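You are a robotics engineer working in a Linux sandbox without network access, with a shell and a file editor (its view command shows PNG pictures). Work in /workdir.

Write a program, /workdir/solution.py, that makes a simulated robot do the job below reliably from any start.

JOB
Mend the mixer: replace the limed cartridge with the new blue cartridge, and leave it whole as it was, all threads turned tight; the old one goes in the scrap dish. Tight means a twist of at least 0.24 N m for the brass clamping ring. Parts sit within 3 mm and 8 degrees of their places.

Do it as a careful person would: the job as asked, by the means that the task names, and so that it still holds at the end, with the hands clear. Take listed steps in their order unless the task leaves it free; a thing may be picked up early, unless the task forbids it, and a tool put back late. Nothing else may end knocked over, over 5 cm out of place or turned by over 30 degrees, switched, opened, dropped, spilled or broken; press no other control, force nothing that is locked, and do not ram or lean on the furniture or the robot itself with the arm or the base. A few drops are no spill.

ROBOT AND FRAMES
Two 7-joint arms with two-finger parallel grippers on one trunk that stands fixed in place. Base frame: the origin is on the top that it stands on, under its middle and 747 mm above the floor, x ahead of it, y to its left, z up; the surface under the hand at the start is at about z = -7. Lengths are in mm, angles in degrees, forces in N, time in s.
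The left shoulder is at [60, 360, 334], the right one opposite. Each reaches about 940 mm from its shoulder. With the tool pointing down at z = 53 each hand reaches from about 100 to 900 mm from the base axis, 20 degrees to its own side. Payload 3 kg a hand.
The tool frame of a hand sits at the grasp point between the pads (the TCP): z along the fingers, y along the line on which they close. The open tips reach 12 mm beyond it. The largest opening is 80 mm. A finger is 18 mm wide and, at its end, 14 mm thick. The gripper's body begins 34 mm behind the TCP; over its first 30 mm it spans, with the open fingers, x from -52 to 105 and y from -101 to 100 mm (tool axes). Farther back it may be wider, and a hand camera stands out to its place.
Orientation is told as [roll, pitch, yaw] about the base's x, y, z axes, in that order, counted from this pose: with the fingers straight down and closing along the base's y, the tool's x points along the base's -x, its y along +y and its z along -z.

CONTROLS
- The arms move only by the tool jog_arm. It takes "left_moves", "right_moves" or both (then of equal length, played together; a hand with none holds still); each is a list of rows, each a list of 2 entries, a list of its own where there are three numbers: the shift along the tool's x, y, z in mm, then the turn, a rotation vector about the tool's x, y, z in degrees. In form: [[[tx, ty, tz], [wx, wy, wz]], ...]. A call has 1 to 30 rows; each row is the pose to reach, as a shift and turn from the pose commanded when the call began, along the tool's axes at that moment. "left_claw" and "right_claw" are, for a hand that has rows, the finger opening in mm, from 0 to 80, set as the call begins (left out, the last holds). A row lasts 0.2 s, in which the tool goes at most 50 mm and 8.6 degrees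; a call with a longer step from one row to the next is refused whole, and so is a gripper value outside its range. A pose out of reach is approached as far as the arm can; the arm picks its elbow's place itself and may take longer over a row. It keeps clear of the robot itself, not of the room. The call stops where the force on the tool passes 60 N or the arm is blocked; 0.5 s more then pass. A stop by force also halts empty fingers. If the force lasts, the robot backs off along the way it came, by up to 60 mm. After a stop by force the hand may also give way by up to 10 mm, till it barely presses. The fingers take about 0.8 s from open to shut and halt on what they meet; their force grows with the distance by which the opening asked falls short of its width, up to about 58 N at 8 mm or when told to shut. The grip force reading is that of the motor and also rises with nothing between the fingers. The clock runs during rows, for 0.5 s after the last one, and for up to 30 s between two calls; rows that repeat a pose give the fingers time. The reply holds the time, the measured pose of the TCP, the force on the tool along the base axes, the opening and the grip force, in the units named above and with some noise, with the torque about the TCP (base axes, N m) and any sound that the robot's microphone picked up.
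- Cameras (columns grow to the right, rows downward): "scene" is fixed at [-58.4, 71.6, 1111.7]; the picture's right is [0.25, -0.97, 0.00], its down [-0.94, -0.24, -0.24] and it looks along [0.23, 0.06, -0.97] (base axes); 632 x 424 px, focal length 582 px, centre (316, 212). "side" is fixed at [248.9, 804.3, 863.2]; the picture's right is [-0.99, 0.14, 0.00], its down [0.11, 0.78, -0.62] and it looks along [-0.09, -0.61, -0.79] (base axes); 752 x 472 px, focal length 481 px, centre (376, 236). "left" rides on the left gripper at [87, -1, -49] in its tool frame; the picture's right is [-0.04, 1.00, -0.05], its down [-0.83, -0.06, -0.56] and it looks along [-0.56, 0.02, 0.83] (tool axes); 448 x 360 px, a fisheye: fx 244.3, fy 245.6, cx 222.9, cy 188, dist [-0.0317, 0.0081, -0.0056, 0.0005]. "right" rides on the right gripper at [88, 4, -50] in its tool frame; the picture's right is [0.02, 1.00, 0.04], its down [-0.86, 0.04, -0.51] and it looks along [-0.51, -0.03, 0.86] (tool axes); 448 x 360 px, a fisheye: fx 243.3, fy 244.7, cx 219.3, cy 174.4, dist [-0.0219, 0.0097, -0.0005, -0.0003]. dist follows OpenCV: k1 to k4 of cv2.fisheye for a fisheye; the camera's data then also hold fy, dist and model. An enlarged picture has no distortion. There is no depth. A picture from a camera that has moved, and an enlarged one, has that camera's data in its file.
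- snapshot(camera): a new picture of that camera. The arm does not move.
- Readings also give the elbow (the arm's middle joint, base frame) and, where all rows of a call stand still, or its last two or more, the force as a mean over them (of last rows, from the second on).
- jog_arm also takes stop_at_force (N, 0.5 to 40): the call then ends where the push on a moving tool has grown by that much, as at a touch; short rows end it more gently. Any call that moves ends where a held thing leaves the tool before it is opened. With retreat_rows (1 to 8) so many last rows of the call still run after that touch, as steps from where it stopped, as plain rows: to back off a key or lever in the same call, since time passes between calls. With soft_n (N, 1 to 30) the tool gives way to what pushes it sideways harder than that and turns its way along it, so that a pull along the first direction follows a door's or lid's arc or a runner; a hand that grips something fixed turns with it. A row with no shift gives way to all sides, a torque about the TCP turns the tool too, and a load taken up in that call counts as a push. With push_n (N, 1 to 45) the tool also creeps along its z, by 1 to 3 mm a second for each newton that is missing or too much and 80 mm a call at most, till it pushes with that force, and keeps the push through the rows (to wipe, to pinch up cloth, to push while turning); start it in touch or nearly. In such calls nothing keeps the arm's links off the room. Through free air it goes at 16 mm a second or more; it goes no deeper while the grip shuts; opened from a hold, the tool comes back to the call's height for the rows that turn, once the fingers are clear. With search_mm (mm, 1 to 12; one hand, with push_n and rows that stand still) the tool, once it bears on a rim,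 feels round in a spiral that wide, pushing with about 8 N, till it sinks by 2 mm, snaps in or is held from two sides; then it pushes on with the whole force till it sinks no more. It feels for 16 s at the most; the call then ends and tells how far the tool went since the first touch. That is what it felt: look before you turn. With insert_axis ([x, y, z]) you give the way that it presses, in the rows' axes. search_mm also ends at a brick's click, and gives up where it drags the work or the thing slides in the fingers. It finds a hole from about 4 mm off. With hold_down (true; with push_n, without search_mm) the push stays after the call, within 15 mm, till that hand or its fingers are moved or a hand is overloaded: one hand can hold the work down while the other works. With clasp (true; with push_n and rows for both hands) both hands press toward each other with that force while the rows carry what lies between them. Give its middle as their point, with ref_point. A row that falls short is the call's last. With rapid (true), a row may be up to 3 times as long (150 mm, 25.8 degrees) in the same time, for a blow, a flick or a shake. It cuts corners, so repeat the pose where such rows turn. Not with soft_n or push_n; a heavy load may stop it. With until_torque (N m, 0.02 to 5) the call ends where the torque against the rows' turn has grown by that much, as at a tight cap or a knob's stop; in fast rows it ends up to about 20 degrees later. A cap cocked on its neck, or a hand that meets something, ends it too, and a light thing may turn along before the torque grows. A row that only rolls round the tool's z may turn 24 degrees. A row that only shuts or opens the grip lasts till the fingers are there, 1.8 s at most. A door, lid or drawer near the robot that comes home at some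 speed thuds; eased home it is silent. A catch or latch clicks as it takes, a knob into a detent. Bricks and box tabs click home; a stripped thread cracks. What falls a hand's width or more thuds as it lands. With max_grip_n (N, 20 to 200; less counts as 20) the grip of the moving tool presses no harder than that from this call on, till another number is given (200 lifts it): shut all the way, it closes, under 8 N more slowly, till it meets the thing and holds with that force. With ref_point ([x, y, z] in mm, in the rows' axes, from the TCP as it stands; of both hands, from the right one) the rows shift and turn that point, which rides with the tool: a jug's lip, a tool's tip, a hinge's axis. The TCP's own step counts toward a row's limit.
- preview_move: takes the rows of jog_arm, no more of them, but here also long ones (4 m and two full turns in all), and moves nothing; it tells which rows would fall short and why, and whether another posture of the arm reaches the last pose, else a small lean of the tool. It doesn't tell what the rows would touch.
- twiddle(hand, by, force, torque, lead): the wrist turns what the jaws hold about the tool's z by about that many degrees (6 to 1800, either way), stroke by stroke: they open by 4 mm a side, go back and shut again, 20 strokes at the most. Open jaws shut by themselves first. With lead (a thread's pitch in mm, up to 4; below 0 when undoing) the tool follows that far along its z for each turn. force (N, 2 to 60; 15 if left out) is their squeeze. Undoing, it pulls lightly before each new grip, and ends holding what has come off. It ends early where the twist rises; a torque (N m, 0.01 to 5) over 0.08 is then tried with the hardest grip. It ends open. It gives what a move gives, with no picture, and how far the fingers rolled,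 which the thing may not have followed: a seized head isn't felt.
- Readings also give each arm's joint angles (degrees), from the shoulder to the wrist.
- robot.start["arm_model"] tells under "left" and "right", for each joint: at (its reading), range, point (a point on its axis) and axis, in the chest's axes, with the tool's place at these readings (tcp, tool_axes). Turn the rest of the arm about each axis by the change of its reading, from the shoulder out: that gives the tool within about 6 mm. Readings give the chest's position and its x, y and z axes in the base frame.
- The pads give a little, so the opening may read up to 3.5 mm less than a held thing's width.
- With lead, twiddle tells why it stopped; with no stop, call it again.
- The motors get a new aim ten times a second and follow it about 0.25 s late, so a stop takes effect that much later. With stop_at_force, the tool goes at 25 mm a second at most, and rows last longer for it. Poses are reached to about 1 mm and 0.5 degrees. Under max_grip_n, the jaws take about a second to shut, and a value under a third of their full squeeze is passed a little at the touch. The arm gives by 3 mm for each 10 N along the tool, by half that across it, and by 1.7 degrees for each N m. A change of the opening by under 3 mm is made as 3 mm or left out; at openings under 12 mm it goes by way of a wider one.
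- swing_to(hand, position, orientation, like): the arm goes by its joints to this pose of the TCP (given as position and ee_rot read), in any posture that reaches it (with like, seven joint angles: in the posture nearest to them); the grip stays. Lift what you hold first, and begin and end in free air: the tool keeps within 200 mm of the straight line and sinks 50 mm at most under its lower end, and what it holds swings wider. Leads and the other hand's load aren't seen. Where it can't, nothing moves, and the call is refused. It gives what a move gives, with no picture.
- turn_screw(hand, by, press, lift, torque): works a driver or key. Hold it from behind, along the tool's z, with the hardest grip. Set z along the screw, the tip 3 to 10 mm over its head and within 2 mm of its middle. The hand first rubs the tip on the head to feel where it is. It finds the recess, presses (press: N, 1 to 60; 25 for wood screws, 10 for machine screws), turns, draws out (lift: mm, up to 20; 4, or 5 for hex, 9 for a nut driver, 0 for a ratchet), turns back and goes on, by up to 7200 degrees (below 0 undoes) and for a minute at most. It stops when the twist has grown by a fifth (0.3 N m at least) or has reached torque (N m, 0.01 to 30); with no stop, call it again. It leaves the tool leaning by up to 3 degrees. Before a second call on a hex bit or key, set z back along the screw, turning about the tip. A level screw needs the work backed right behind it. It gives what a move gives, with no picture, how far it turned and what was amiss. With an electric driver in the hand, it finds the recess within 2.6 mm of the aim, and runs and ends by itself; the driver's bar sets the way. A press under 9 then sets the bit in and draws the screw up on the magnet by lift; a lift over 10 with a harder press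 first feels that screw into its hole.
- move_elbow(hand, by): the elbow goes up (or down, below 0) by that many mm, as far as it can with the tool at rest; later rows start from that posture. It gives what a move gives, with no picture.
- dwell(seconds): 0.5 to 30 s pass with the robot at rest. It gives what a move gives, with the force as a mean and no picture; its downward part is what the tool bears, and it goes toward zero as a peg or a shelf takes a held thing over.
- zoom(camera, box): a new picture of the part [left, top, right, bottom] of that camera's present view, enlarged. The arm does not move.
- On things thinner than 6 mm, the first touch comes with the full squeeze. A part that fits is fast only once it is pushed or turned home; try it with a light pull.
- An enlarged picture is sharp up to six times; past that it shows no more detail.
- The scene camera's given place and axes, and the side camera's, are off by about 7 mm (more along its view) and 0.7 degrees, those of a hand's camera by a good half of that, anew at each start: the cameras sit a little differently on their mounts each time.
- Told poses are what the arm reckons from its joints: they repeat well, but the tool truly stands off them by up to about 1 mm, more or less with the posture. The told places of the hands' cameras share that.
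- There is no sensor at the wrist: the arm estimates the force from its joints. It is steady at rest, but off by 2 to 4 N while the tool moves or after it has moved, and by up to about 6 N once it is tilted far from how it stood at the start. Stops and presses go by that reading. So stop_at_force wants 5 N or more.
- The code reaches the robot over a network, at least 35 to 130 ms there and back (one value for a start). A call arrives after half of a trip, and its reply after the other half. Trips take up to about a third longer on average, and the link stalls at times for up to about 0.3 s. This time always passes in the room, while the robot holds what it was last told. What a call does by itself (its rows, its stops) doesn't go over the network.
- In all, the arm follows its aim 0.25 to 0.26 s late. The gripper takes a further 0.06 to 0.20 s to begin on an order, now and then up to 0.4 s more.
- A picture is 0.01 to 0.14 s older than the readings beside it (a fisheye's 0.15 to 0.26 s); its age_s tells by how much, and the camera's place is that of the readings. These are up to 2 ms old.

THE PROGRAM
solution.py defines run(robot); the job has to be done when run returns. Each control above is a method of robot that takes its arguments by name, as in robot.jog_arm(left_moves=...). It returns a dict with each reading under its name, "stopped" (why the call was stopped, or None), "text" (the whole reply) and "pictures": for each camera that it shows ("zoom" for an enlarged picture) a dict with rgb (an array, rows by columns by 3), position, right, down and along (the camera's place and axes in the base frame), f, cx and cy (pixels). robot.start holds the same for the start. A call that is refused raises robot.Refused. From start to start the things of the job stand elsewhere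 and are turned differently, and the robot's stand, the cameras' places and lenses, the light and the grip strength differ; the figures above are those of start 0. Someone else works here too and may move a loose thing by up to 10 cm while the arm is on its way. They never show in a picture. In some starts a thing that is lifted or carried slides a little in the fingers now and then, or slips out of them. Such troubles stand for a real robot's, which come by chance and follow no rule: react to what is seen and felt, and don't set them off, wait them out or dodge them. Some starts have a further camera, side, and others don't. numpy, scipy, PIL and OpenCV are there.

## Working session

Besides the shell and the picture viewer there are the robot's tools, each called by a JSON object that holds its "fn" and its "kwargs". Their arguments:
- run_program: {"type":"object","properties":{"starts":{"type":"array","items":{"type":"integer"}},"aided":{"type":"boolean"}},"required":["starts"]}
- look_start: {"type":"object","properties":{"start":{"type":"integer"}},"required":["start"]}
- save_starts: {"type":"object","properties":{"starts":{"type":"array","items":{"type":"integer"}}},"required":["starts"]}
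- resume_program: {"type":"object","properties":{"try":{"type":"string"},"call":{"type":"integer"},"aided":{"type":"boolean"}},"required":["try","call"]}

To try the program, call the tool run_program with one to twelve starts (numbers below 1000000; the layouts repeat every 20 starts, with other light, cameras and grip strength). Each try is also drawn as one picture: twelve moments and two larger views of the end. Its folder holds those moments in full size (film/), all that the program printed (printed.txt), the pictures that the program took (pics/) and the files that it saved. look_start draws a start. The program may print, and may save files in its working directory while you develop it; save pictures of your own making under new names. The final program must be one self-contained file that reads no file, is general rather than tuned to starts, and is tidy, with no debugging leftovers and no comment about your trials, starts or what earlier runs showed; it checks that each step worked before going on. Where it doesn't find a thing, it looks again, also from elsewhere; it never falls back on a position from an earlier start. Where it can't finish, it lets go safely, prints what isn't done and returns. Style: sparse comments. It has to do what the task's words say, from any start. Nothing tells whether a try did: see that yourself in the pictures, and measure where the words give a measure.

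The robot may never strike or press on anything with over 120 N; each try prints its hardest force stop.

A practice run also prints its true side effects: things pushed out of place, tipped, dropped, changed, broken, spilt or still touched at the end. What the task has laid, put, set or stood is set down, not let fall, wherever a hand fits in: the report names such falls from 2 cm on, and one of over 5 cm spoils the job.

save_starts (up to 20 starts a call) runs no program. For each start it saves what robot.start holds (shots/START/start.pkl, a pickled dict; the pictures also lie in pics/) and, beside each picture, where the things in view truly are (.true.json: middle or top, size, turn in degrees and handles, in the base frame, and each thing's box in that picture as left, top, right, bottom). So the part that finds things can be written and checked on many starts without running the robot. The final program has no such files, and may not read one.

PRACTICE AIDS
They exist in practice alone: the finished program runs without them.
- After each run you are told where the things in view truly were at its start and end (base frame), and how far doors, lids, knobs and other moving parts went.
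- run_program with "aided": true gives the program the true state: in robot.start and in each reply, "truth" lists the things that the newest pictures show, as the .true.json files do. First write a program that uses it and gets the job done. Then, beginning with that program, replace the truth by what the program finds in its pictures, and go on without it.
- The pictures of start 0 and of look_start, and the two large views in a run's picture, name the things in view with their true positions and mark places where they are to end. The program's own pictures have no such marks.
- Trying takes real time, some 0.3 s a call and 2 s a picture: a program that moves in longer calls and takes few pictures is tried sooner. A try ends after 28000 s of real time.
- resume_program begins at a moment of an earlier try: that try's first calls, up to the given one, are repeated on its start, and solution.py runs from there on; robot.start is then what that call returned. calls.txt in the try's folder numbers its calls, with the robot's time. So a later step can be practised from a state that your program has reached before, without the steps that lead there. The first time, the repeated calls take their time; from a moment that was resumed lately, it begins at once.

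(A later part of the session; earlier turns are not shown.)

```bash
cd /workdir && cat src/b_arm.py src/h_hands.py src/z_dev.py b.sh
```

```text
class Arm:
    SETTLING = 0.4

    def __init__(self, robot, hand):
        self.robot, self.hand = robot, hand
        self.side = 1 if hand == 'left' else -1
        self.shoulder = at_height(robot.start['arm_model'][hand]['point'][0], 0.0)
        self.heard = ''
        self.read(robot.start)
        self.aim = self.p, self.R
        self.lens = robot.start['pictures'][hand]
        told = View(self.lens)
        self.told_mount = self.mount = (self.R.T @ (told.eye - self.p), self.R.T @ told.axes)

    def read(self, reply):
        self.reply = reply
        self.p = np.array(reply[self.hand + '_position'], float)
        roll, pitch, yaw = reply[self.hand + '_ee_rot']
        self.R = down(yaw, pitch, roll)
        self.force = np.array(reply[self.hand + '_force'], float)
        self.width = reply[self.hand + '_grip_width']
        self.torque = reply[self.hand + '_wrist_torque'][2]
        self.elbow = np.array(reply[self.hand + '_elbow'], float)
        self.stopped = reply['stopped']
        self.heard += str(reply.get('heard', ''))

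    def grips(self, width):
        return -4.5 < self.width - width < 3 and self.width > 2

    def rows(self, poses):
        (p0, R0), rows, last = self.aim, [], np.zeros(3)
        for p, R in poses:
            short = rotvec_of(R0.T @ R)
            long = short - 360 * unit(short)
            last = long if length(long - last) < length(short - last) else short
            rows.append([(R0.T @ (p - p0)).tolist(), last.tolist()])
        return {self.hand + '_moves': rows}

    def follow(self, poses, claw=None, **options):
        """Passes through the poses; False if the arm was stopped on the way."""
        if claw is not None:
            options[self.hand + '_claw'] = float(np.clip(claw, 0, 80))
        for first in range(0, len(poses), 30):
            chunk = poses[first:first + 30]
            self.read(self.robot.jog_arm(**self.rows(chunk), **options))
            self.aim = (self.p, self.R) if self.stopped or 'push_n' in options else chunk[-1]
            if self.stopped:
                return False
        return True

    def wait(self, rows=1, claw=None, **options):
        self.follow([self.aim] * rows, claw, **options)

    def shift(self, by, step=25.0, claw=None, **options):
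        (p, R), count = self.aim, max(1, int(np.ceil(length(by) / step)))
        return self.follow([(p + by * k / count, R) for k in range(1, count + 1)], claw, **options)

    def rock(self, p, R, sway):
        self.follow([(p + side * sway * R[:, 1], R) for side in ((0, 1, 1, 0, -1, -1, 0) if sway else (0,))])

    def twist(self, angle, rise=0.0, step=20.0, **options):
        """Turns clockwise about the upright through the TCP."""
        (p, R), count = self.aim, max(1, int(np.ceil(abs(angle) / step)))
        shares = np.arange(1, count + 1) / count
        return self.follow([(p + rise * k * UP, turn(-angle * k * UP) @ R) for k in shares], **options)

    def polar(self, p, R):
        """A pose as bearing and distance from the shoulder, height, wrist angle from mid-range, and lean."""
        lean = swing(-UP, R[:, 2])
        yaw = heading(-(turn(-lean) @ R)[:, 0])
        out = p - self.shoulder
        return np.array([heading(out), length(out[:2]), p[2], wrap(yaw - self.mid_yaw(p)), *lean[:2]])

    def pose_of(self, polar):
        p = self.shoulder + polar[1] * toward(polar[0]) + polar[2] * UP
        return p, turn([*polar[4:], 0.0]) @ down(polar[3] + self.mid_yaw(p))

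    def mid_yaw(self, p):
        return heading(p - self.shoulder) - 45.0 * self.side

    def route(self, p, R, over=None, step=40.0, start=None):
        """Poses round the shoulder that keep the wrist in range, by way of the height over."""
        corners = [self.polar(*(start or self.aim)), self.polar(p, R)]
        if over is not None:
            raised = [np.r_[c[:2], max(c[2], over), c[3:]] for c in corners]
            corners = [corners[0], *raised, corners[1]]
        poses = []
        for a, b in zip(corners, corners[1:]):
            d = b - a
            way = length([np.radians(d[0]) * max(a[1], b[1]), d[1], d[2]])
            angle = length([d[0] + d[3], 1.3 * d[4], 1.3 * d[5]])
            count = int(np.ceil(max(way / step, angle / 7.5)))
            poses += [self.pose_of(a + d * k / count) for k in range(1, count + 1)]
        return poses + [(p, R)]

    def reaches(self, *stops, over=220):
        if any(abs(self.polar(*stop)[3]) > 148 for stop in stops):
            return False
        legs = [self.route(*stop, over, start=start) for start, stop in zip((self.aim, *stops), stops)]
        poses = [pose for leg in legs for pose in leg[::-int(np.ceil(len(leg) / 15))][::-1]]
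        try:
            return 'fall short' not in self.robot.preview_move(**self.rows(poses))['text']
        except self.robot.Refused:
            return False

    def touches(self, p, R, force, step):
        """Moves on till something stops the hand twice in the same place."""
        for k in range(5):
            before = self.p
            if self.follow(self.route(p, R, step=step), stop_at_force=force):
                return False
            if k and length(self.p - before) < 0.8 or 'left the tool' in self.stopped:
                break
            step = min(step, 2.0)
        return True

    def miss(self, p, R):
        return max(length(p - self.p), length(rotvec_of(self.R.T @ R)))

    def go(self, p, R=None, over=None, claw=None, step=40.0, within=3.0):
        """A move through free air."""
        R = self.aim[1] if R is None else R
        for _ in range(3):
            if not self.follow(self.route(p, R, over, step), claw):
                raise Trouble(f'the {self.hand} hand was {self.stopped}')
            if self.miss(p, R) < 3:
                break
            self.aim, over = (self.p, self.R), None
        else:
            raise OutOfReach(f'the {self.hand} hand cannot get to {np.round(p)}')
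        for _ in range(4):
            if self.miss(p, R) < within:
                break
            self.follow([(p + 0.5 * (p - self.p), turn(0.5 * rotvec_of(R @ self.R.T)) @ R)])
            self.aim = p, R

    def relax(self):
        """Brings the elbow upright again if it has wandered to one side."""
        out = unit((self.p - WRIST * self.R[:, 2] - self.shoulder) * [1, 1, 0])
        if abs(np.cross(out, self.elbow - self.shoulder)[2]) > 70:
            self.shift(max(0, 360 - self.p[2]) * UP, 35)
            with suppress(self.robot.Refused):
                self.read(self.robot.swing_to(hand=self.hand, position=[380, 100 * self.side, 380], orientation=[0, 0, -84 * self.side],
                                              like=[-39 * self.side, -25, 0, 137, 0, 70, 45 * self.side]))
            self.aim = self.p, self.R

    def view_of(self, picture):
        view = View(picture)
        R = view.axes @ self.told_mount[1].T
        view.tool, view.opening = (view.eye - R @ self.told_mount[0], R), self.width
        return view.mounted(self.mount)

    def snapshot(self):
        time.sleep(self.SETTLING)
        return self.view_of(self.robot.snapshot(camera=self.hand)['pictures'][self.hand])

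    def look(self, point, size):
        time.sleep(self.SETTLING)
        camera = View(self.lens)
        camera.tool = self.p, self.R
        return self.view_of(enlarge(self.robot, self.hand, camera.mounted(self.mount), point, size))


def enlarge(robot, name, camera, point, size):
    """An enlarged picture, about size mm wide, round a point."""
    rows, columns = camera.rgb.shape[:2]
    half = np.clip(camera.lens['f'] * np.arctan(size / 2 / length(point - camera.eye)), 16, rows / 2)
    u, v = np.clip(camera.project(point), half, [columns - half, rows - half])
    box = [float(edge) for edge in (u - half, v - half, u + half, v + half)]
    return robot.zoom(camera=name, box=box)['pictures']['zoom']


class Hands(Eyes):
    """Takes, carries and sets down the parts."""
    ROOM = 14

    def grips(self, part, square):
        """Cost, point between the pads, tool axes and width of the ways to grip a part, in its own frame."""
        def across(cost, height, width, spins, leans, back=0):
            for spin, lean in product(spins, {sign * lean for lean in leans for sign in (1, -1)}):
                R = down(spin + 180, lean)
                yield cost + abs(wrap(spin)) / 40, Hold((height + min(abs(lean), 30) / 10) * UP - back * R[:, 2], R, width)

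        scale, lever = self.scene.scale, part is self.scene.lever
        leans = (0,) if square else (0, 25, 40, 60)
        spins = (0, 180) if 25 < part.tilt < 135 else range(15, 360, 30)
        if lever and not part.inverted:
            spins = (90, 270) if part.fallen else (0, 180) if square else (0, 30, 150, 180, 210, 330)
        if not part.fallen:
            yield from across(0, part.grip, part.width, spins, leans)
            if part.slender:
                yield from across(18, part.grip + 9, part.width, spins, leans)
        elif part.slender:
            yield from across(0, part.grip, part.width, spins, range(24, 103, 6), 2)
            yield from across(30, 16, 2 * part.shape.radius, spins, range(66, 181, 6))
            for lean, side in product((*range(-36, 37, 9), 50, -50), (UP, -UP)):
                R = np.column_stack([np.cross(side, toward(lean)), side, toward(lean)])
                yield 50, Hold(23.5 * scale * UP - (TIPS + 4.8 * scale) * R[:, 2], R, 47 * scale)
        else:
            leans = range(120, 181, 20) if part.inverted else range(66, 130, 6)
            yield from across(0, 2, part.width, spins, leans, 4)
        if lever and not square:
            for out, roll, spin, lean in product((50, 74), range(0, 360, 90), (0, 180), (-25, 0, 25, 45)):
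                point, width = np.array([out, 0, 24]) * scale, (6 if roll % 180 else 16) * scale
                yield 40 + out / 4, Hold(point, turn(roll * toward(0)) @ down(spin, lean), width)

    def can_pass_on(self, part, hold):
        """Whether the hold leaves the top of the part free for the other hand."""
        return not part.slender and hold.R[2, 2] > 0.7 and (part is not self.scene.lever or abs(hold.R[0, 1]) > 0.9)

    def holds(self, part, square):
        """The grips with their costs, raised where the hand would meet the ground."""
        ground = self.scene.ground(part)
        for cost, hold in self.grips(part, square):
            p, R = tool_pose(hold, part.foot, part.axes)
            rise = max(0, ground + 1.5 - tip_height(p, R, hold.width + self.ROOM), self.scene.level + 4 - hand_height(p, R))
            if rise < 9:
                cost += 100 * (part.inverted and not self.can_pass_on(part, hold))
                yield cost + length(swing(-UP, R[:, 2])) / 3 + rise, hold._replace(p=hold.p + rise * part.axes[2])

    def plan(self, part, goals, square=False, worst=np.inf):
        """A hold on the part that the hand can take both here and at one of the goal poses, or None."""
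        arm, scene, obstacles = self.arm, self.scene, self.scene.obstacles(part)
        options, too_far = [], []
        for cost, hold in self.holds(part, square):
            here = tool_pose(hold, part.foot, part.axes)
            cost += scene.strain(arm, *here, hold.width + self.ROOM, obstacles)
            cost += 250 * sum(length(here[0] - p) < 15 and abs(here[1][:, 1] @ R[:, 1]) > 0.8 for p, R in self.failed_grips)
            if cost < worst:
                options += [(cost + self.awkwardness(hold, goal, obstacles), hold, here, tool_pose(hold, *goal)) for goal in goals]

        def in_reach(*stops):
            if arm.reaches(*((p - 10 * UP, R) for p, R in stops)):
                return True
            too_far.append(stops[-1])
            return False

        arm.relax()
        for cost, hold, here, there in sorted(options, key=lambda option: option[0]):
            if cost < worst and not (among(here, too_far) or among(there, too_far)) and in_reach(here) and in_reach(here, there):
                dbg('plan', part.name, round(cost), 'slants', [round(length(swing(-UP, x[1][:, 2]))) for x in (here, there)], 'tilt', round(length(swing(UP, there[1] @ hold.R[2]))), there[0].round(), hold.p.round())
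                return hold
        return None

    def awkwardness(self, hold, goal, obstacles):
        tilt = length(swing(UP, goal[1][:, 2]))
        return 2 * tilt + self.scene.strain(self.arm, *tool_pose(hold, *goal), hold.width + 20, obstacles)

    def easiest(self, goals):
        """Of some poses for the held part, the one that suits the hand best."""
        arm, obstacles = self.arm, self.scene.obstacles(self.held)

        def cost(foot, axes):
            roll = abs(arm.polar(*tool_pose(self.hold, foot, axes))[3] - arm.polar(*arm.aim)[3])
            return self.awkwardness(self.hold, (foot + 3 * UP, axes), obstacles) + roll / 30

        ranked = sorted(((cost(*goal), goal) for goal in goals), key=lambda option: option[0])
        for _ in range(2):
            for price, goal in ranked:
                if price < np.inf and arm.reaches(tool_pose(self.hold, *goal)):
                    return goal
            arm.relax()
        raise Trouble(f'the {self.held.name} cannot be brought to its place')

    def close(self, part, width, squeeze=70):
        arm = self.arm
        arm.wait(2, 0, max_grip_n=squeeze)
        if not arm.grips(width):
            raise Trouble(f'the fingers have missed the {part.name}')
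        part.foot = part.foot + (arm.p - arm.aim[0]) @ arm.R[:, 1] * arm.R[:, 1]
        self.note_hold(part)

    def note_hold(self, part):
        arm = self.arm
        self.held, self.hold = part, Hold(part.axes.T @ (arm.p - part.foot), part.axes.T @ arm.R, arm.width)

    def open(self, room=20):
        arm, width = self.arm, self.arm.width
        for _ in range(3):
            arm.wait(1, width + room)
            if arm.width > min(width + room / 2, 75):
                self.held = None
                return
        raise Trouble('the fingers do not open')

    def take(self, part, hold):
        arm = self.arm
        p, R = tool_pose(hold, part.foot, part.axes)
        back = unit(UP - R[2, 1] * R[:, 1])
        self.travel(p + 55 * back, R, hold.width + self.ROOM)
        if arm is self.right and not self.scene.on_mixer(part.middle):
            fit = refine([arm.look(part.middle, 100)], part.shape, part.foot, part.axes, np.diag([2, 2, 0.3]), UP)
            dbg('  still', part.name, fit.foot - part.foot, round(fit.support, 2))
            if fit.support < 0.3 or length(fit.foot - part.foot) > 2.5:
                raise Trouble(f'the {part.name} has moved')
        self.failed_grips.append((p, R))
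        if arm.touches(p + 4 * back, R, 12, 5):
            raise Trouble(f'something is in the way of the {part.name}')
        arm.go(p, R, within=0.8)
        self.close(part, hold.width)
        self.failed_grips.clear()

    def held_pose(self):
        axes = self.arm.R @ self.hold.R.T
        return self.arm.p - axes @ self.hold.p, axes

    def feel_hold(self):
        if abs(self.arm.width - self.hold.width) > 3 or 'left the tool' in str(self.arm.stopped):
            raise Trouble(f'the {self.held.name} has slipped from the fingers')

    def check_hold(self):
        """Looks whether the part has slid in the fingers, and allows for it; returns by how much."""
        arm, part = self.arm, self.held
        self.feel_hold()
        part.foot, part.axes = self.held_pose()
        if arm is self.left:
            return 0.0
        (foot, axes, _), slide = find_held(arm.look(part.middle, 90), part.shape, part.foot, part.axes)
        if slide > 1.15:
            part.foot, part.axes = foot, axes
            self.note_hold(part)
        return slide

    def carry(self, foot, axes, within=3.0):
        self.travel(*tool_pose(self.hold, foot, axes), within=within)
        if self.check_hold() > 1.15:
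            self.arm.go(*tool_pose(self.hold, foot, axes), step=10, within=within)

    def lower(self, height, force=7.0):
        """Lowers the held part till it bears; returns how far its foot is then above that height."""
        arm, (p, R) = self.arm, self.arm.aim
        p = at_height(p, height + arm.p[2] - self.held_pose()[0][2])
        if arm.p[2] < p[2] + 12 or not arm.touches(p + 9 * UP, R, force + 3, 5):
            arm.touches(p - (4 + 0.4 * force) * UP, R, force, 1.2)
        self.feel_hold()
        return arm.p[2] - p[2]

    def let_go(self):
        part = self.held
        part.foot, part.axes = self.held_pose()
        self.open()
        if not (part.slender or part.tilt > 8 or self.scene.on_mixer(part.middle)):
            self.rub_off()
        if part is self.scene.lever and part.tilt > 8:
            self.arm.shift(-35 * self.arm.R[:, 2], 8)
        self.arm.shift(55 * UP)

    def rub_off(self):
        """The open hand cannot sink if the part clings to a finger; it then rubs the part off on the table."""
        arm, p, R = self.arm, self.arm.p, self.arm.R
        arm.shift(-3.5 * UP, 1)
        for depth in (4, 6, 8, 8):
            if arm.p[2] < p[2] - 1.6:
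                return
            dbg('  clings', depth, arm.p - p)
            arm.rock(p - depth * UP, R, 4)

    def set_down(self, goals):
        foot, axes = self.easiest(goals)
        self.carry(foot + 30 * UP, axes)
        short = self.lower(foot[2])
        dbg('  set', round(short, 1))
        if short > 6:
            self.scene.bench.occupy(foot, 20)
            raise Trouble(f'something is under the {self.held.name}')
        self.let_go()

    def resting(self, part, spot):
        """Poses in which to let go of the part at a place; from the small tilts it tips upright."""
        scene, lever = self.scene, part is self.scene.lever
        tilts = (0,)
        if part.slender and part.fallen:
            tilts = (90, -90) if part is scene.old else (0, 90, -90)
        elif part.fallen:
            tilts = (180,) if part.inverted else (20, -20, 35, -35, 90, -90)
        fronts = [scene.front] if lever and not part.fallen else range(0, 360, 30)
        turns = [upright(front) @ turn(tilt * toward(0 if lever else 90)) for tilt in tilts for front in fronts]
        return [(spot - at_height(axes[:, 2] * part.shape.height / 2, part.shape.lowest(axes)), axes) for axes in turns]

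    def aside(self, part):
        return self.resting(part, self.scene.free_spot(part, {self.arm, self.right}))

    def turn_over(self):
        """The left hand takes the part, held by its foot, from the other end and stands it on the table."""
        giver, taker, part = self.right, self.left, self.held
        spin = 0 if part is self.scene.lever else heading(self.hold.R[:, 1])
        for roll, flip in product((0, 30, -30, 60, -60, 90, -90, 120, -120, 150, -150, 180), (0, 180)):
            meeting = np.array([520.0, 0.0, 470.0]), turn(-90 * toward(0)) @ upright(90 + roll - heading(self.hold.R[:, 0]))
            hold = Hold(part.grip * UP, down(spin + flip), part.width)
            if giver.reaches(tool_pose(self.hold, *meeting), over=470) and taker.reaches(tool_pose(hold, *meeting), over=None):
                break
        else:
            raise Trouble('the hands cannot meet')
        self.carry(*meeting, 0.7)
        p, R = tool_pose(hold, *self.held_pose())
        taker.go(p - 110 * R[:, 2], R, claw=hold.width + 20)
        if not taker.touches(p - 4 * R[:, 2], R, 10, 5):
            taker.go(p, R, within=0.8)
            taker.wait(2, 0, max_grip_n=70)
        taken = taker.grips(hold.width)
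        leaver = giver if taken else taker
        leaver.wait(2, leaver.width + 20)
        leaver.shift(-110 * leaver.R[:, 2])
        self.park(leaver)
        if not taken:
            raise Trouble(f'the left hand has missed the {part.name}')
        self.arm, self.hold, part.axes = taker, hold._replace(width=taker.width), upright(0)
        taker.go(p, down(taker.mid_yaw(p)), step=20)
        self.set_down(self.aside(part))
        self.change_to(giver)

    def entry(self, part):
        """Where the part's foot is just clear of the mixer."""
        scene = self.scene
        return scene.over_base(scene.NECK_TOP if part.slender else scene.STEM_TOP) + 16 * UP

    def lift_clear(self):
        part = self.held
        part.fitted = False
        rise = (self.entry(part) - self.held_pose()[0])[2] if self.scene.on_mixer(part.middle) else 20
        if not self.arm.shift(rise * UP, 8):
            raise Trouble(f'the {part.name} does not come up')
        self.check_hold()

    def recover(self):
        """Sets down what is still held, notes what is lost, and takes the hands clear."""
        arm, part = self.arm, self.held
        self.park(self.left if arm is self.right else self.right)
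        if part:
            part.foot, part.axes = self.held_pose()
            if not part.fitted and abs(arm.width - self.hold.width) < 3:
                with suppress(Trouble):
                    self.lift_clear()
                    self.set_down(self.aside(part))
            part.lost = self.held is part and not part.fitted
        self.held = None
        if arm.width > 3:
            self.open(20 if part else 6)
        arm.shift(max(60, 240 - arm.p[2]) * UP * (arm.p[2] < 300), 20)
        self.change_to(self.right)

# ---------------------------------------------------------------- DEV ONLY
import pickle, sys, traceback, time
np.set_printoptions(precision=1, suppress=True, linewidth=220)
DEV = dict(views=[], truth={}, log=[], n=0, t=0)
def _who():
    f = sys._getframe(2); out = []
    while f and len(out) < 4:
        if f.f_code.co_qualname.startswith(('Job.', 'Bench.', 'Hands.', 'Eyes.', 'dev_')): out.append(f.f_code.co_name)
        f = f.f_back
    return '<'.join(out)
class Spy:
    def __init__(s, robot):
        s._r = robot; s.start = robot.start; s.Refused = robot.Refused; s._note(robot.start)
    def _note(s, r):
        ch = []
        for t in r.get('truth', []):
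            t = {k: v for k, v in t.items() if k not in ('box', 'boxes')}
            if DEV['truth'].get(t['name']) != t:
                ch.append('%s %s y%s t%s z%s' % (t['name'], t.get('centre', t.get('top')), t.get('yaw'), t.get('tilt'), t.get('foot_top_z')))
            DEV['truth'][t['name']] = t
        return ch
    def __getattr__(s, name):
        def call(**kw):
            who = _who(); DEV['n'] += 1
            try: r = getattr(s._r, name)(**kw)
            except s.Refused as e:
                DEV['log'].append(f"{DEV['n']} {who} {name} REFUSED {e}"); raise
            ch = s._note(r); line = f"{DEV['n']} {who} {name}"
            hands = [h for h in ('left', 'right') if h + '_moves' in kw or kw.get('hand') == h]
            if name == 'preview_move': line += ' ' + hands[0] + ' ' + r['text'][:150].replace('\n', ' ')
            else:
                for h in hands:
                    DEV['t'] = r['time_s']
                    o = {k: (round(v, 1) if isinstance(v, float) else v) for k, v in kw.items() if 'moves' not in k}
                    line += f" {h[0]} t{r['time_s']} {o or ''} p{r[h+'_position']} {r[h+'_ee_rot']} F{r[h+'_force']} Tz{r[h+'_wrist_torque'][2]} w{r[h+'_grip_width']}/{r[h+'_grip_force']} q{np.round(r[h+'_joint angles']).astype(int).tolist()} {(r['stopped'] or '')[:100]} {r.get('heard','')}"
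            DEV['log'].append(line)
            for c in ch: DEV['log'].append('        T ' + c)
            return r
        return call
_view_init = View.__init__
def _vi(self, picture):
    _view_init(self, picture)
    if sys._getframe(1).f_code.co_name not in ('look', '__init__'):
        DEV['views'].append((_who(), DEV['n'], dict(DEV['truth']), self.__dict__))
View.__init__ = _vi
def dbg(*a):
    (print(*a) if str(a[0]).startswith(('DONE','TROUBLE','Trace','!')) and 'dropped:' not in str(a) and not (a[0]=='!' and 'NAMES' in globals()) else 0); DEV['log'].append('#### ' + ' '.join(map(str, a)))
_run = globals().get('dev_run', globals().get('run'))
def run(robot):
    try: _run(Spy(robot))
    except Exception: dbg(traceback.format_exc()[-1500:])
    open('log.txt', 'w').write('\n'.join(DEV['log']) + '\n')
    pickle.dump([(w, n, t, {k: d[k] for k in ('lens', 'eye', 'axes', 'tool', 'opening')}) for w, n, t, d in DEV['views']], open('views.pkl', 'wb'))
    print('calls', DEV['n'], 'time', DEV['t'])
cd /workdir; cat src/[a-y]_*.py $1 src/z_dev.py > solution.py; python3 -m py_compile solution.py
```

```bash
cd /workdir && cat src/i_job.py
```

```text
class Job(Hands):
    """The steps of the repair. Each can be begun again after a mishap."""
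    HALF_PITCH = 0.85
    TIGHT = 0.24
    TRIES = 6
    scrapped = False

    def work_loose(self):
        """Pulls upward, rocking more and more, till the held part comes."""
        arm, start, (p, R) = self.arm, self.arm.p[2], self.arm.aim
        arm.heard = ''
        for pull, sway in zip((4, 6, 6, 7, 7, 9, 9, 11, 13, 15, 15, 15), (0, 0, 1.2, 2.2, 3.2, 3.2, 4.2, 5, 5, 5, 5, 5)):
            arm.rock(at_height(p, arm.p[2] + pull), R, sway)
            if 'pop' in arm.heard or arm.p[2] - start > 3:
                dbg('  loose', self.held.name, pull, sway, arm.heard)
                return
        arm.follow([(at_height(p, arm.p[2]), R)])
        raise Trouble(f'the {self.held.name} does not come off')

    def ring_pose(self, wrist, lifted):
        """A grip on two flats of the ring, near to that wrist angle."""
        ring, front = self.scene.ring, self.scene.front
        flat = front + 15 + 30 * ((self.arm.mid_yaw(ring.seat) + wrist - front) // 30)
        return ring.seat + max(ring.grip, lifted + TIPS + 4) * UP, down(flat)

    def regrip_ring(self, wrist, lifted, squeeze):
        arm, ring = self.arm, self.scene.ring
        p, R = self.ring_pose(wrist, lifted)
        arm.twist(arm.polar(*arm.aim)[3] - arm.polar(p, R)[3], p[2] - arm.aim[0][2], 23)
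        arm.go(p, R, within=0.7)
        ring.foot, ring.axes = ring.seat + lifted * UP, upright(self.scene.front)
        self.close(ring, ring.width, squeeze)

    def unscrew(self):
        """Half turns till a light pull lifts the ring."""
        arm, lead = self.arm, self.HALF_PITCH * self.scene.scale
        lifted = self.held.foot[2] - self.held.seat[2]
        for strokes in range(13):
            start = arm.p[2]
            arm.shift(3.5 * UP)
            if arm.p[2] - start > 2.3:
                dbg('  undone', strokes)
                return
            arm.shift(-3.5 * UP)
            self.open(12)
            self.regrip_ring(-90, min(lifted + strokes * lead, 7), 25 if 1 < strokes < 9 else 70)
            arm.twist(-180, lead)
        raise Trouble('the ring does not come off')

    def pick_up(self, part, hold):
        scene = self.scene
        self.take(part, hold)
        if scene.on_mixer(part.middle):
            if part is scene.ring:
                self.unscrew()
            else:
                self.work_loose()
        self.lift_clear()

    def make_room(self, part):
        """Moves away a part that stands close by this one, or else the part itself, with either hand."""
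        scene = self.scene
        loose = [other for other in (scene.lever, scene.shroud, scene.ring, scene.new) if other is not part and not other.fitted]
        moves = [(self.right, other) for other in loose if cdist(part.surface(), other.surface()).min() < 30]
        for arm, thing in moves + [(self.right, part), (self.left, part)]:
            if thing is not part:
                self.locate(thing)
            self.change_to(arm)
            goals = self.aside(thing)
            if hold := self.plan(thing, goals, thing.fitted):
                self.pick_up(thing, hold)
                return self.set_down(goals)

    def lift_for(self, part, goals):
        hold = self.plan(part, goals, part.fitted and not part.slender)
        if not hold:
            self.make_room(part)
            raise Trouble(f'the hand cannot get at the {part.name}')
        self.pick_up(part, hold)

    def put_aside(self, part):
        """Brings the part to a free place, and stands it up there if the grip allows."""
        goals = self.aside(part)
        self.lift_for(part, goals)
        if self.can_pass_on(part, self.hold):
            self.turn_over()
        else:
            self.set_down(goals)

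    def fetch(self, part, goals):
        """Picks the part up square, so that it can go to one of the goals; by way of a free place if need be."""
        for again in range(5):
            hold = (self.locate(part) or again) and part.tilt < 8 and self.plan(part, goals, True, 70)
            if hold:
                return self.pick_up(part, hold)
            self.put_aside(part)
        raise Trouble(f'there is no good hold on the {part.name}')

    def take_off(self, part):
        if not part.fitted:
            self.locate(part)
        if part.foot[2] > self.scene.level + 2.5:
            self.put_aside(part)

    def scrap_old(self):
        scene, old = self.scene, self.scene.old
        for _ in range(3):
            if not old.fitted:
                self.locate(old)
                self.locate_dish()
            goals, dish = self.resting(old, scene.dish + 4 * UP), scene.dish
            if scene.in_dish(old) and (self.scrapped or not self.plan(old, goals)):
                return
            self.scrapped = False
            self.lift_for(old, goals)
            self.carry(*self.easiest([(foot + 126 * UP, axes) for foot, axes in goals]))
            self.locate_dish()
            self.set_down([(foot + scene.dish - dish, axes) for foot, axes in goals])
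            self.scrapped = True
        raise Trouble('the limed cartridge does not stay in the dish')

    def feel_in(self, part, short, effort):
        """Feels for the way in while pushing: round about, or by turning where the lug bears on the neck."""
        arm, (p, R) = self.arm, self.arm.aim
        if part.slender and abs(short - self.scene.LUG_DEPTH * self.scene.scale) < 2:
            angles = 15 * effort * np.sin(np.linspace(0, 2 * np.pi, 30))
            arm.follow([(p, turn(angle * UP) @ R) for angle in angles], push_n=12 * effort)
        else:
            arm.wait(2, push_n=21 + 8 * effort if part.slender else 10, search_mm=4)

    def put_on(self, part, fronts, proud):
        """Fetches the part and lowers it into place; returns by how much, less than proud, it stands over its seat."""
        arm, scene, force = self.arm, self.scene, 15 if part.slender else 7
        goals = [(part.seat, upright(front)) for front in fronts]
        self.fetch(part, goals)
        axes = self.ring_pose(90, 0)[1] @ self.hold.R.T if part is scene.ring else self.easiest(goals)[1]
        for effort in (1, 2, 3):
            self.carry(self.entry(part), upright(heading(axes[:, 0])), 0.5)
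            arm.heard = ''
            short = self.lower(part.seat[2], force)
            dbg('  on', part.name, round(short, 1), arm.heard, self.held_pose()[0] - part.seat)
            if short > proud:
                self.feel_in(part, short, effort)
                short = self.lower(part.seat[2], force)
                dbg('  on2', round(short, 1), arm.heard, self.held_pose()[0] - part.seat)
            if short < proud or 'snap' in arm.heard:
                return short
            self.lift_clear()
        raise Trouble(f'the {part.name} does not go on')

    def press_home(self, part, opening=0):
        """Sets the part on and presses it with the fingertips till it snaps in; the cartridge, till it is down."""
        arm, top = self.arm, part.seat + (part.shape.height + TIPS) * UP

        def home():
            return arm.p[2] < top[2] + 1.5 if part.slender else 'snap' in arm.heard

        self.put_on(part, [self.scene.front], 4)
        self.let_go()
        if not home():
            R, inward = down(heading(-arm.R[:, 0])), unit((arm.shoulder - top) * [1, 1, 0])
            arm.go(top + 30 * UP, R, claw=opening)
            arm.go(top + 9 * UP, within=0.7)
            arm.touches(top - 6 * UP, R, 6, 1.5)
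            dbg('  touch', arm.heard, arm.force, arm.p - top)
            for _ in range(14):
                if home() or arm.force[2] > 49:
                    break
                arm.shift(2 * (0.17 * inward - UP), 1)
            dbg('  press', arm.heard, arm.force, arm.p - top)
        part.fitted = home()
        arm.shift(70 * UP)
        if not part.fitted:
            raise Trouble(f'the {part.name} does not go home')
        part.foot = part.seat

    def tighten(self, lead):
        """One stroke of up to half a turn; returns the twist that the ring bore."""
        arm = self.arm
        free = arm.twist(180, -lead, 6, until_torque=2 * self.TIGHT)
        twists = [arm.torque]
        while not free and len(twists) < 7 and twists[-1] < 2.3 * self.TIGHT:
            arm.twist(1.5)
            twists.append(arm.torque)
        self.open(12)
        dbg('  tq', round(90 - arm.polar(*arm.aim)[3]), twists, arm.torque)
        return max(twists) - arm.torque

    def fit_ring(self):
        ring, scale = self.scene.ring, self.scene.scale
        lifted, lead = self.put_on(ring, range(0, 360, 30), 6.4 * scale), self.HALF_PITCH * scale
        ring.foot = ring.seat
        for strokes in range(12):
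            if strokes:
                self.regrip_ring(90, max(0, lifted - strokes * lead), 40 if strokes < 9 else 70)
            if self.tighten(lead) > 1.5 * self.TIGHT:
                ring.fitted = strokes > 2
                break
        dbg('  tight', strokes)
        self.arm.shift(55 * UP)
        if not ring.fitted:
            raise Trouble('the ring does not run on its thread')

    def fit_lever(self):
        scene, cap = self.scene, self.scene.over_base(self.scene.CAP)
        self.press_home(scene.lever)
        view = self.arm.look(cap, 60)
        red, blue = fit_marks(view, *find_marks(view, cap, 15, scene.scale)[1:], scene.scale)
        askew = wrap(heading(red - blue) + 90 - scene.front)
        dbg('  askew', round(askew, 1), (red + blue) / 2 - cap)
        scene.lever.fitted = abs(askew) < 5 and length((red + blue) / 2 - cap) < 3
        if not scene.lever.fitted:
            raise Trouble('the lever sits askew')

    def steps(self):
        return [('find the mixer, the dish and the new cartridge', self.survey),
                ('take off the lever', lambda: self.take_off(self.scene.lever)),
                ('take off the shroud', lambda: self.take_off(self.scene.shroud)),
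                ('unscrew the clamping ring', lambda: self.take_off(self.scene.ring)),
                ('put the limed cartridge in the scrap dish', self.scrap_old),
                ('put in the blue cartridge', lambda: self.press_home(self.scene.new)),
                ('screw the clamping ring tight', self.fit_ring),
                ('put on the shroud', lambda: self.press_home(self.scene.shroud, 20 * self.scene.scale)),
                ('put on the lever', self.fit_lever),
                ('see that the limed cartridge is still in the dish', self.scrap_old)]

    def attempt(self, step):
        """Tries a step till it works; returns None, or else what went wrong last."""
        for _ in range(self.TRIES):
            try:
                step()
                return None
            except (Trouble, self.robot.Refused) as trouble:
                mishap = trouble
                dbg('!', f'step: {trouble}'[:150])
            with suppress(Trouble, self.robot.Refused):
                self.recover()
        return mishap

    def work(self):
        """Goes through the steps and tells how far it got. A limed cartridge that is out but astray can wait."""
        names, steps = zip(*self.steps())
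        for k, step in enumerate(steps):
            mishap = self.attempt(step)
            if mishap and (step not in steps[k + 1:] or self.scene.old.fitted):
                return f'Stopped because {mishap}. Not done: {"; ".join(names[k:])}.'
        return 'The mixer is mended, and the limed cartridge is in the scrap dish.'


def run(robot):
    job = Job(robot)
    report = job.work()
    with suppress(Trouble, robot.Refused):
        job.park(job.right)
    print(report)
    dbg('TROUBLE' if report[0] == 'S' else 'DONE')
```

```bash
cd /workdir && ls | head -100 && ls runs* -d 2>/dev/null; cat rep.sh lg.sh sub.py; cat src/c_marks.py src/d_shapes.py
```

```text
__pycache__
b.sh
ba.py
base.py
dv.py
e.py
e_drop.py
e_drop2.py
e_mini.py
e_next.py
e_offsets.py
ev.py
exp_lib.py
last.sh
lg.sh
mont.py
pics
rep.sh
runs
sc.py
shots
show.py
solution.py
src
start0
sub.py
t1.py
t10.py
t11.py
t12.py
t13.py
t14.py
t15.py
t2.py
t3.py
t30.py
t31.py
t32.py
t33.py
t34.py
t35.py
t36.py
t37.py
t38.py
t39.py
t4.py
t40.py
t41.py
t5.py
t6.py
t7.py
t8.py
t9.py
t_marks.py
runs
# rep.sh pattern [run]: grep the dbg lines of the last batch
n=${2:-$(ls runs | tail -1 | cut -d_ -f1)}
for d in $(ls -d runs/${n}_* | sort -t t -k3 -n); do echo "== ${d##*/}: $(grep -E "^#### +($1)" $d/log.txt | cut -c6-170 | tr -s ' ' | tr '\n' '|')"; done
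# lg.sh rundir from to : log lines, shortened
sed -n "$2,$3p" runs/$1/log.txt | sed 's/ q\[[^]]*\] / /; s/jog_arm r//; s/<attempt[a-z_<]*//; s/<<lambda>//; s/stopped in row [0-9]* (right hand)/STOP/' | cut -c1-${4:-190}
def sub(f,a,b,n=1):
    f='/workdir/src/'+f; s=open(f).read(); assert a in s,(f,a); open(f,'w').write(s.replace(a,b) if n==0 else s.replace(a,b,n))
def cut(f,a,b,new):
    f='/workdir/src/'+f; s=open(f).read(); i=s.index(a); j=s.index(b,i) if b else len(s); open(f,'w').write(s[:i]+new+s[j:])

# The red and the blue mark on the lever's cap: distance from the axis, half width, half length.
MARK = (3.62, 2.64, 4.2)


def mark_shapes(offsets, handle, scale, soft):
    across, along = offsets @ toward(handle - 90) / scale, offsets @ toward(handle) / scale

    def band(t, half):
        return 0.5 - 0.5 * np.tanh((np.abs(t) - half) / soft)

    return [band(across - sign * MARK[0], MARK[1]) * band(along, MARK[2]) for sign in (1, -1)]


def warmth(rgb):
    return (rgb[..., 0] - rgb[..., 2]) / (rgb.sum(-1) + 40.0)


def find_marks(view, centre, half, scale=1.0):
    """Best match of the cap's marks at the height of centre: score, place, the handle's heading."""
    points = grid(centre, half + 11, 1.0)
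    rgb, seen = view.sample(points, view.smoothed(centre, 0.4))
    image = (warmth(rgb) * seen).astype(np.float32)
    spread = np.sqrt(np.maximum(cv2.blur(image ** 2, (23, 23)) - cv2.blur(image, (23, 23)) ** 2, 0) + 0.012 ** 2)
    best = (0.0, centre, 0.0)
    for handle in range(0, 360, 15):
        red, blue = mark_shapes(grid(np.zeros(3), 11, 1.0), handle, scale, 1.0)
        pattern = ((red - blue) / (red - blue).std() / red.size).astype(np.float32)
        match = (cv2.filter2D(image, -1, pattern) / spread)[11:-11, 11:-11]
        row, column = np.unravel_index(match.argmax(), match.shape)
        if match[row, column] > best[0]:
            best = (float(match[row, column]), points[row + 11, column + 11], float(handle))
    return best


def fit_marks(view, centre, handle, scale):
    """Middles of the red and the blue mark, at the height of centre."""
    points = grid(centre, 11, 0.25)
    rgb = view.sample(points, view.smoothed(centre, 0.25))[0]
    tint = (rgb[..., 0] - rgb[..., 2]).ravel()
    offsets = (points - centre).reshape(-1, 3)

    def misfit(x):
        red, blue = mark_shapes(offsets - [x[0], x[1], 0], x[2], x[3], 0.5)
        basis = np.column_stack([red, blue, np.ones_like(red), offsets[:, :2]])
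        return basis @ np.linalg.lstsq(basis, tint, rcond=None)[0] - tint

    x = least_squares(misfit, [0, 0, handle, scale], x_scale=[1, 1, 10, 0.1], max_nfev=25).x
    across = MARK[0] * x[3] * toward(x[2] - 90)
    return centre + [x[0], x[1], 0] + np.array([across, -across])


def solve_mount(told, sightings, cap, handle, height_error=20.0):
    """Adjust the camera's mount to views of the marks: mount, cap, handle, scale, and each view's misfit."""
    def mount_of(x):
        return told[0] + x[:3], turn(x[3:6]) @ told[1]

    def misfit(x):
        across = MARK[0] * x[10] * toward(x[9] - 90)
        marks = x[6:9] + np.array([across, -across])
        errors = [(view.mounted(mount_of(x)).project(marks) - uv) / view.pixels_per_mm(cap) for view, uv in sightings]
        return np.r_[np.ravel(errors) / 0.2, x[:3] / 4.0, x[3:6] / 0.4, (x[6:9] - cap) / [20, 20, height_error]]

    fit = least_squares(misfit, np.r_[np.zeros(6), cap, handle, 1.0])
    errors = 0.2 * np.abs(fit.fun[:-9]).reshape(-1, 4).max(1)
    return mount_of(fit.x), fit.x[6:9], fit.x[9], fit.x[10], errors


Fit = namedtuple('Fit', 'foot axes support')


class Shape:
    """A turned part. Its outer profile, its bore and the circles that show as edges are (radius, height) from
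    the foot up; straight edges are (x, y, z) of both ends and the radius of their rounding."""

    def __init__(self, profile, bore, rims, lines=()):
        self.profile, self.bore, self.rims, self.lines = (np.array(a, float) for a in (profile, bore, rims, lines))
        self.radius, self.height = self.profile.max(0)

    def scaled(self, scale):
        return Shape(*(a * scale for a in (self.profile, self.bore, self.rims, self.lines)))

    def plain(self):
        return Shape(self.profile, self.bore, self.rims)

    def lowest(self, axes):
        """Height of the lowest point over the foot."""
        return (self.profile @ [-length(axes[:2, 2]), axes[2, 2]]).min()

    def surface(self, foot, axes):
        local = [r * toward(a) + h * UP for r, h in self.profile for a in range(0, 360, 30)]
        local += [point for line in self.lines[:3] for point in spaced(line[:3], line[3:6])[::3]]
        return foot + np.array(local) @ axes.T

    def turned_edges(self, eye_r, eye_h):
        """Points and normals of the rims and of the silhouette, for an eye in the x-z plane."""
        def circle(r, h, faces=None):
            angle = np.linspace(0, 2 * np.pi, int(14 + 1.6 * r), endpoint=False)
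            if faces is not None:
                facing = [out * (eye_r * np.cos(angle) - r) + up * (eye_h - h) for up, out in faces]
                angle = angle[facing[0] * facing[1] < 0]
            radial = np.column_stack([np.cos(angle), np.sin(angle), 0 * angle])
            points = r * radial + h * UP
            return points, unit(np.cross(np.cross(UP, radial), [eye_r, 0, eye_h] - points))

        slopes = unit(np.diff(self.profile, axis=0)) * [-1, 1]
        for r, h in self.rims:
            yield circle(r, h)
        for k, (r, h) in enumerate(self.profile[1:-1]):
            if length(self.rims - (r, h)).min() > 1:
                yield circle(r, h, slopes[k:k + 2])
        for a, b, (up, out) in zip(self.profile, self.profile[1:], slopes):
            cos = (out * a[0] - up * (eye_h - a[1])) / (out * eye_r + 1e-9)
            if abs(cos) < 1:
                r, h = spaced(a, b).T
                for sin in np.sqrt(1 - cos ** 2) * np.array([1, -1]):
                    yield np.column_stack([r * cos, r * sin, h]), np.tile([out * cos, out * sin, up], (len(r), 1))

    def outline(self, foot, axes, eye):
        """Points on the edges that are seen from eye, and the direction across the edge at each."""
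        eye = (eye - foot) @ axes
        to_eye = turn(-heading(eye) * UP)
        edges = [(p @ to_eye, n @ to_eye) for p, n in self.turned_edges(length(eye[:2]), eye[2])]
        for line in self.lines:
            points = spaced(line[:3], line[3:6])
            normal = unit(np.cross(line[3:6] - line[:3], eye - line[:3]))
            normal *= np.copysign(1, normal[:2] @ points.mean(0)[:2])
            edges.append((points + line[6] * normal, np.tile(normal, (len(points), 1))))
        points, normals = map(np.vstack, zip(*edges))
        rays = points[:, None] + unit(eye - points)[:, None] * np.geomspace(1, 110, 30)[:, None]
        r, h = length(rays[..., :2]), rays[..., 2]
        wall, bore = (np.interp(h, side[:, 1], side[:, 0], left=0, right=0) for side in (self.profile, self.bore))
        seen = ((r > wall - 0.25) | (r < bore + 0.25)).all(1)
        return foot + points[seen] @ axes.T, normals[seen] @ axes.T


def spaced(a, b):
    count = int(np.ceil(length(b - a) / 2.5))
    return a + (np.arange(count)[:, None] + 0.5) / count * (b - a)


def rectangle(x0, x1, y0, y1, z, rounding=0.0):
    corners = [(x0, y0, z), (x1, y0, z), (x1, y1, z), (x0, y1, z)]
    return [(*a, *b, rounding) for a, b in zip(corners, corners[1:] + corners)]


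LEVER = Shape([(20.1, 0), (20.1, 23.6), (19.3, 25.3), (18.3, 26.3), (17, 26.6)], [(4.8, 0), (4.8, 18)],
              [(4.8, 0), (20.1, 0), (20.1, 18.6)],
              rectangle(22, 83.5, -5.4, 5.4, 24.1, 3)[:3]
              + rectangle(-4.2, 4.2, 1, 6.25, 26.8) + rectangle(-4.2, 4.2, -6.25, -1, 26.8))
SHROUD = Shape([(25.3, 0), (25.3, 12), (24.8, 16.3), (22.6, 20), (19, 23), (15, 24.2), (11.2, 24.5)],
               [(22.2, 0), (22.2, 20.4), (11.2, 20.5), (11.2, 24.5)], [(22.2, 0), (25.3, 0), (11.2, 20.5), (11.2, 24.5)])
RING = Shape([(21.4, 0), (21.4, 13.3)], [(17.8, 0), (17.8, 9.6), (9.8, 9.7), (9.8, 13.3)],
             [(17.8, 0), (21.4, 0), (21.3, 13.3), (9.8, 9.7), (9.8, 13.3)])
CARTRIDGE = Shape([(12.9, 0), (12.9, 37.2), (9.1, 37.3), (9.1, 47), (4.6, 47.1), (4.6, 75.3), (3.7, 76.5)], [(0, 0)],
                  [(12.9, 1), (12.9, 6.2), (12.9, 37.2), (9.1, 47), (4.6, 47.2), (3.7, 76.5)])


def edge_maps(view, point, slack):
    """For eight directions, how clear an edge lies across that direction within slack mm of each pixel."""
    scale = view.pixels_per_mm(point)
    image = np.sqrt(view.smoothed(point, 0.3))
    gain = max(0.3 * scale, 0.8) / 8
    gx, gy = (cv2.Sobel(image, cv2.CV_32F, *order) * gain for order in ((1, 0), (0, 1)))
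    slope = np.array([length(gx * np.cos(a) + gy * np.sin(a)) for a in np.arange(8) * np.pi / 8], np.float32)
    edge = np.maximum(slope - 1.5 * np.roll(slope, 4, 0), 0)
    edge /= edge + 0.2
    size = max(1, round(slack * scale))
    disc = cv2.getStructuringElement(cv2.MORPH_ELLIPSE, (size | 1, size | 1))
    near = np.array([cv2.GaussianBlur(cv2.dilate(e, disc), (0, 0), size / 3) for e in edge])
    return near - 0.5 * np.array([cv2.blur(e, (6 * size + 9, 6 * size + 9)) for e in near])


def match(view, maps, shape, feet, axes):
    """How well the picture's edges bear out the shape at each of some feet that lie near each other."""
    middle = feet.mean(0)
    points, normals = shape.outline(middle, axes, view.eye)
    along = view.project(points + 0.1 * np.cross(normals, unit(points - view.eye))) - view.project(points)
    bins = np.round(np.arctan2(along[:, 0], -along[:, 1]) * 8 / np.pi).astype(int) % 8
    uv = view.project(points + (feet - middle)[:, None])
    seen = view.inside(uv)
    u, v = np.moveaxis(np.round(uv * seen[..., None]).astype(int), -1, 0)
    return (maps[bins, v, u] * seen).sum(1) / max(len(points), 1)


def nearest_edges(view, image, points, normals, span):
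    """For each point of an outline, how far along its normal the picture has an edge, and how clear that is."""
    ticks = np.linspace(-1.5 * span, 1.5 * span, 41)
    lines = points[:, None] + normals[:, None] * ticks[:, None]
    gap = normals[:, None] * max(0.35, 1.2 / view.pixels_per_mm(points[0]))
    aside = 0.6 * np.cross(normals, unit(points - view.eye))[:, None]
    step = length(sum(sign * view.sample(lines + k * aside + sign * gap, image)[0] for k in (-1, 0, 1) for sign in (1, -1))) / 3
    peak = np.pad((step[:, 1:-1] > step[:, 2:]) & (step[:, 1:-1] >= step[:, :-2]), ((0, 0), (1, 1)))
    clear = peak * step ** 2 / (step ** 2 + 0.3 ** 2 + 0.15 * step.max(1, keepdims=True) ** 2)
    best = (clear * np.exp(-0.5 * (ticks / span) ** 2)).argmax(1)
    return ticks[best], clear[np.arange(len(best)), best]


def refine(views, shape, foot, axes, shifts, tilts, floor=-np.inf):
    """Pulls the outline onto the pictures' edges; shifts and tilts are the likely errors of the pose, as vectors."""
    shifts, tilts = np.reshape(shifts, (-1, 3)), np.radians(np.reshape(tilts, (-1, 3)))
    images = [np.sqrt(view.smoothed(foot, 0.2)) for view in views]
    x = np.zeros(len(shifts) + len(tilts))
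    for span in np.geomspace(3.0, 1.0, 6):
        middle, found = foot + axes[:, 2] * shape.height / 2, []
        for view, image in zip(views, images):
            points, normals = shape.outline(foot, axes, view.eye)
            seen = view.inside(view.project(points)) & ~view.behind_hand(points) & (points[:, 2] > floor)
            points, normals = points[seen], normals[seen]
            if len(points) >= 12:
                rates = np.hstack([normals @ shifts.T, np.cross(points - middle, normals) @ tilts.T])
                found.append((rates, *nearest_edges(view, image, points, normals, span)))
        if not found:
            return Fit(foot, axes, 0.0)
        jacobian, offset, weight = map(np.concatenate, zip(*found))
        change = np.zeros(len(x))
        for _ in range(4):
            trust = 6.0 * weight / (1 + ((offset - jacobian @ change) / (0.35 * span)) ** 2) ** 2
            change = np.linalg.solve(jacobian.T * trust @ jacobian + np.eye(len(x)), jacobian.T @ (trust * offset) - x)
        x += change
        axes = turn(np.degrees(change[len(shifts):] @ tilts)) @ axes
        foot = middle + change[:len(shifts)] @ shifts - axes[:, 2] * shape.height / 2
    return Fit(foot, axes, float(np.mean(weight * np.exp(-0.5 * ((offset - jacobian @ change) / 0.3) ** 2))))


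def best_places(views, maps, shape, candidates, count):
    """The likeliest poses among candidates, each a set of feet with axes."""
    poses = []
    for feet, axes in candidates:
        if len(feet):
            scores = sum(match(view, edges, shape, feet, axes) for view, edges in zip(views, maps))
            poses.append((scores.max(), feet[scores.argmax()], axes))
    return [pose[1:] for pose in sorted(poses, key=lambda pose: -pose[0])[:count]]


def find_shape(views, shape, place, level, floor, possible):
    """The best fit of a shape near a place; standing on the table is tried first."""
    spins = [turn(angle * UP) for angle in range(0, 360, 6 if len(shape.lines) else 360)]
    maps = [edge_maps(view, place, 4) for view in views]
    standing = Fit(place, np.eye(3), 0.0)
    if place[2] < level + 70:
        feet = grid(at_height(place, level), 30, 3).reshape(-1, 3)
        (foot, axes), = best_places(views, maps, shape, [(feet, spin) for spin in spins], 1)
        standing = refine(views, shape, foot, axes, np.diag([5, 5, 0.5]), 5 * UP)
        flipped = refine(views, shape, standing.foot + shape.height * UP, axes * [1, -1, -1], np.diag([5, 5, 0.5]), 5 * UP)
        if standing.support > max(0.45, flipped.support):
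            return standing
    middles = np.vstack([grid(at_height(place, z), 28 + shape.height / 5, 4).reshape(-1, 3)
                         for z in np.arange(max(level + 6, place[2] - 32), place[2] + 20 + shape.height / 3, 4)])
    candidates, fits = [], []
    for tilt in range(0, 181, 18):
        for bearing in np.linspace(0, 360, 1 + int(23 * np.sin(np.radians(tilt))), endpoint=False):
            axes = turn(tilt * toward(bearing))
            feet = middles - axes[:, 2] * shape.height / 2
            gap = feet[:, 2] + shape.lowest(axes) - level
            candidates.append((feet[(gap > -3) & ((gap < 28) | (place[2] > level + 70))], axes))
    for foot, axes in best_places(views, maps, shape.plain(), candidates, 10):
        foot, axes, _ = refine(views, shape.plain(), foot, axes, 5 * np.eye(3), 10 * np.eye(3), floor)
        (foot, axes), = best_places(views, maps, shape, [(foot[None], axes @ spin) for spin in spins], 1)
        fits.append(refine(views, shape, foot, axes, 5 * np.eye(3), 10 * np.eye(3), floor))
    fits = [fit if possible(shape.surface(*fit[:2])) else fit._replace(support=0.0) for fit in (standing, *fits)]
    return max(fits, key=lambda fit: fit.support + 0.06 * (fit is standing))


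def find_held(view, shape, foot, axes):
    """The fit of a part between the fingers, and how far its outline is from where it should be."""
    p, R = view.tool
    shifts, tilts = R.T * [[1.0], [0.5], [1.0]], R.T * [[0.3], [2.0], [2.0]]
    slides = grid(np.zeros(3), 10, 2).reshape(-1, 3)[:, [0, 2, 1]] @ R.T
    tips = [turn(angle * R[:, 1]) for angle in range(-24, 25, 4)]
    guesses = best_places([view], [edge_maps(view, p, 2)], shape, [(p + tip @ (foot - p) + slides, tip @ axes) for tip in tips], 3)
    best = refine([view], shape, foot, axes, shifts, tilts)
    for guess in guesses:
        fit = refine([view], shape, *guess, shifts, tilts)
        if fit.support > best.support + 0.07:
            best = fit
    points, normals = shape.plain().outline(foot, axes, view.eye)
    moved = ((best.foot + (points - foot) @ axes @ best.axes.T - points) * normals).sum(1)
    slide = np.sqrt(np.mean(moved ** 2)) if best.support > 0.33 else 0.0
    dbg('  hold', round(shape.radius), (best.foot + best.axes @ axes.T @ (p - foot) - p) @ R, rotvec_of(best.axes @ axes.T) @ R, round(best.support, 2), round(slide, 1))
    return best, slide
```

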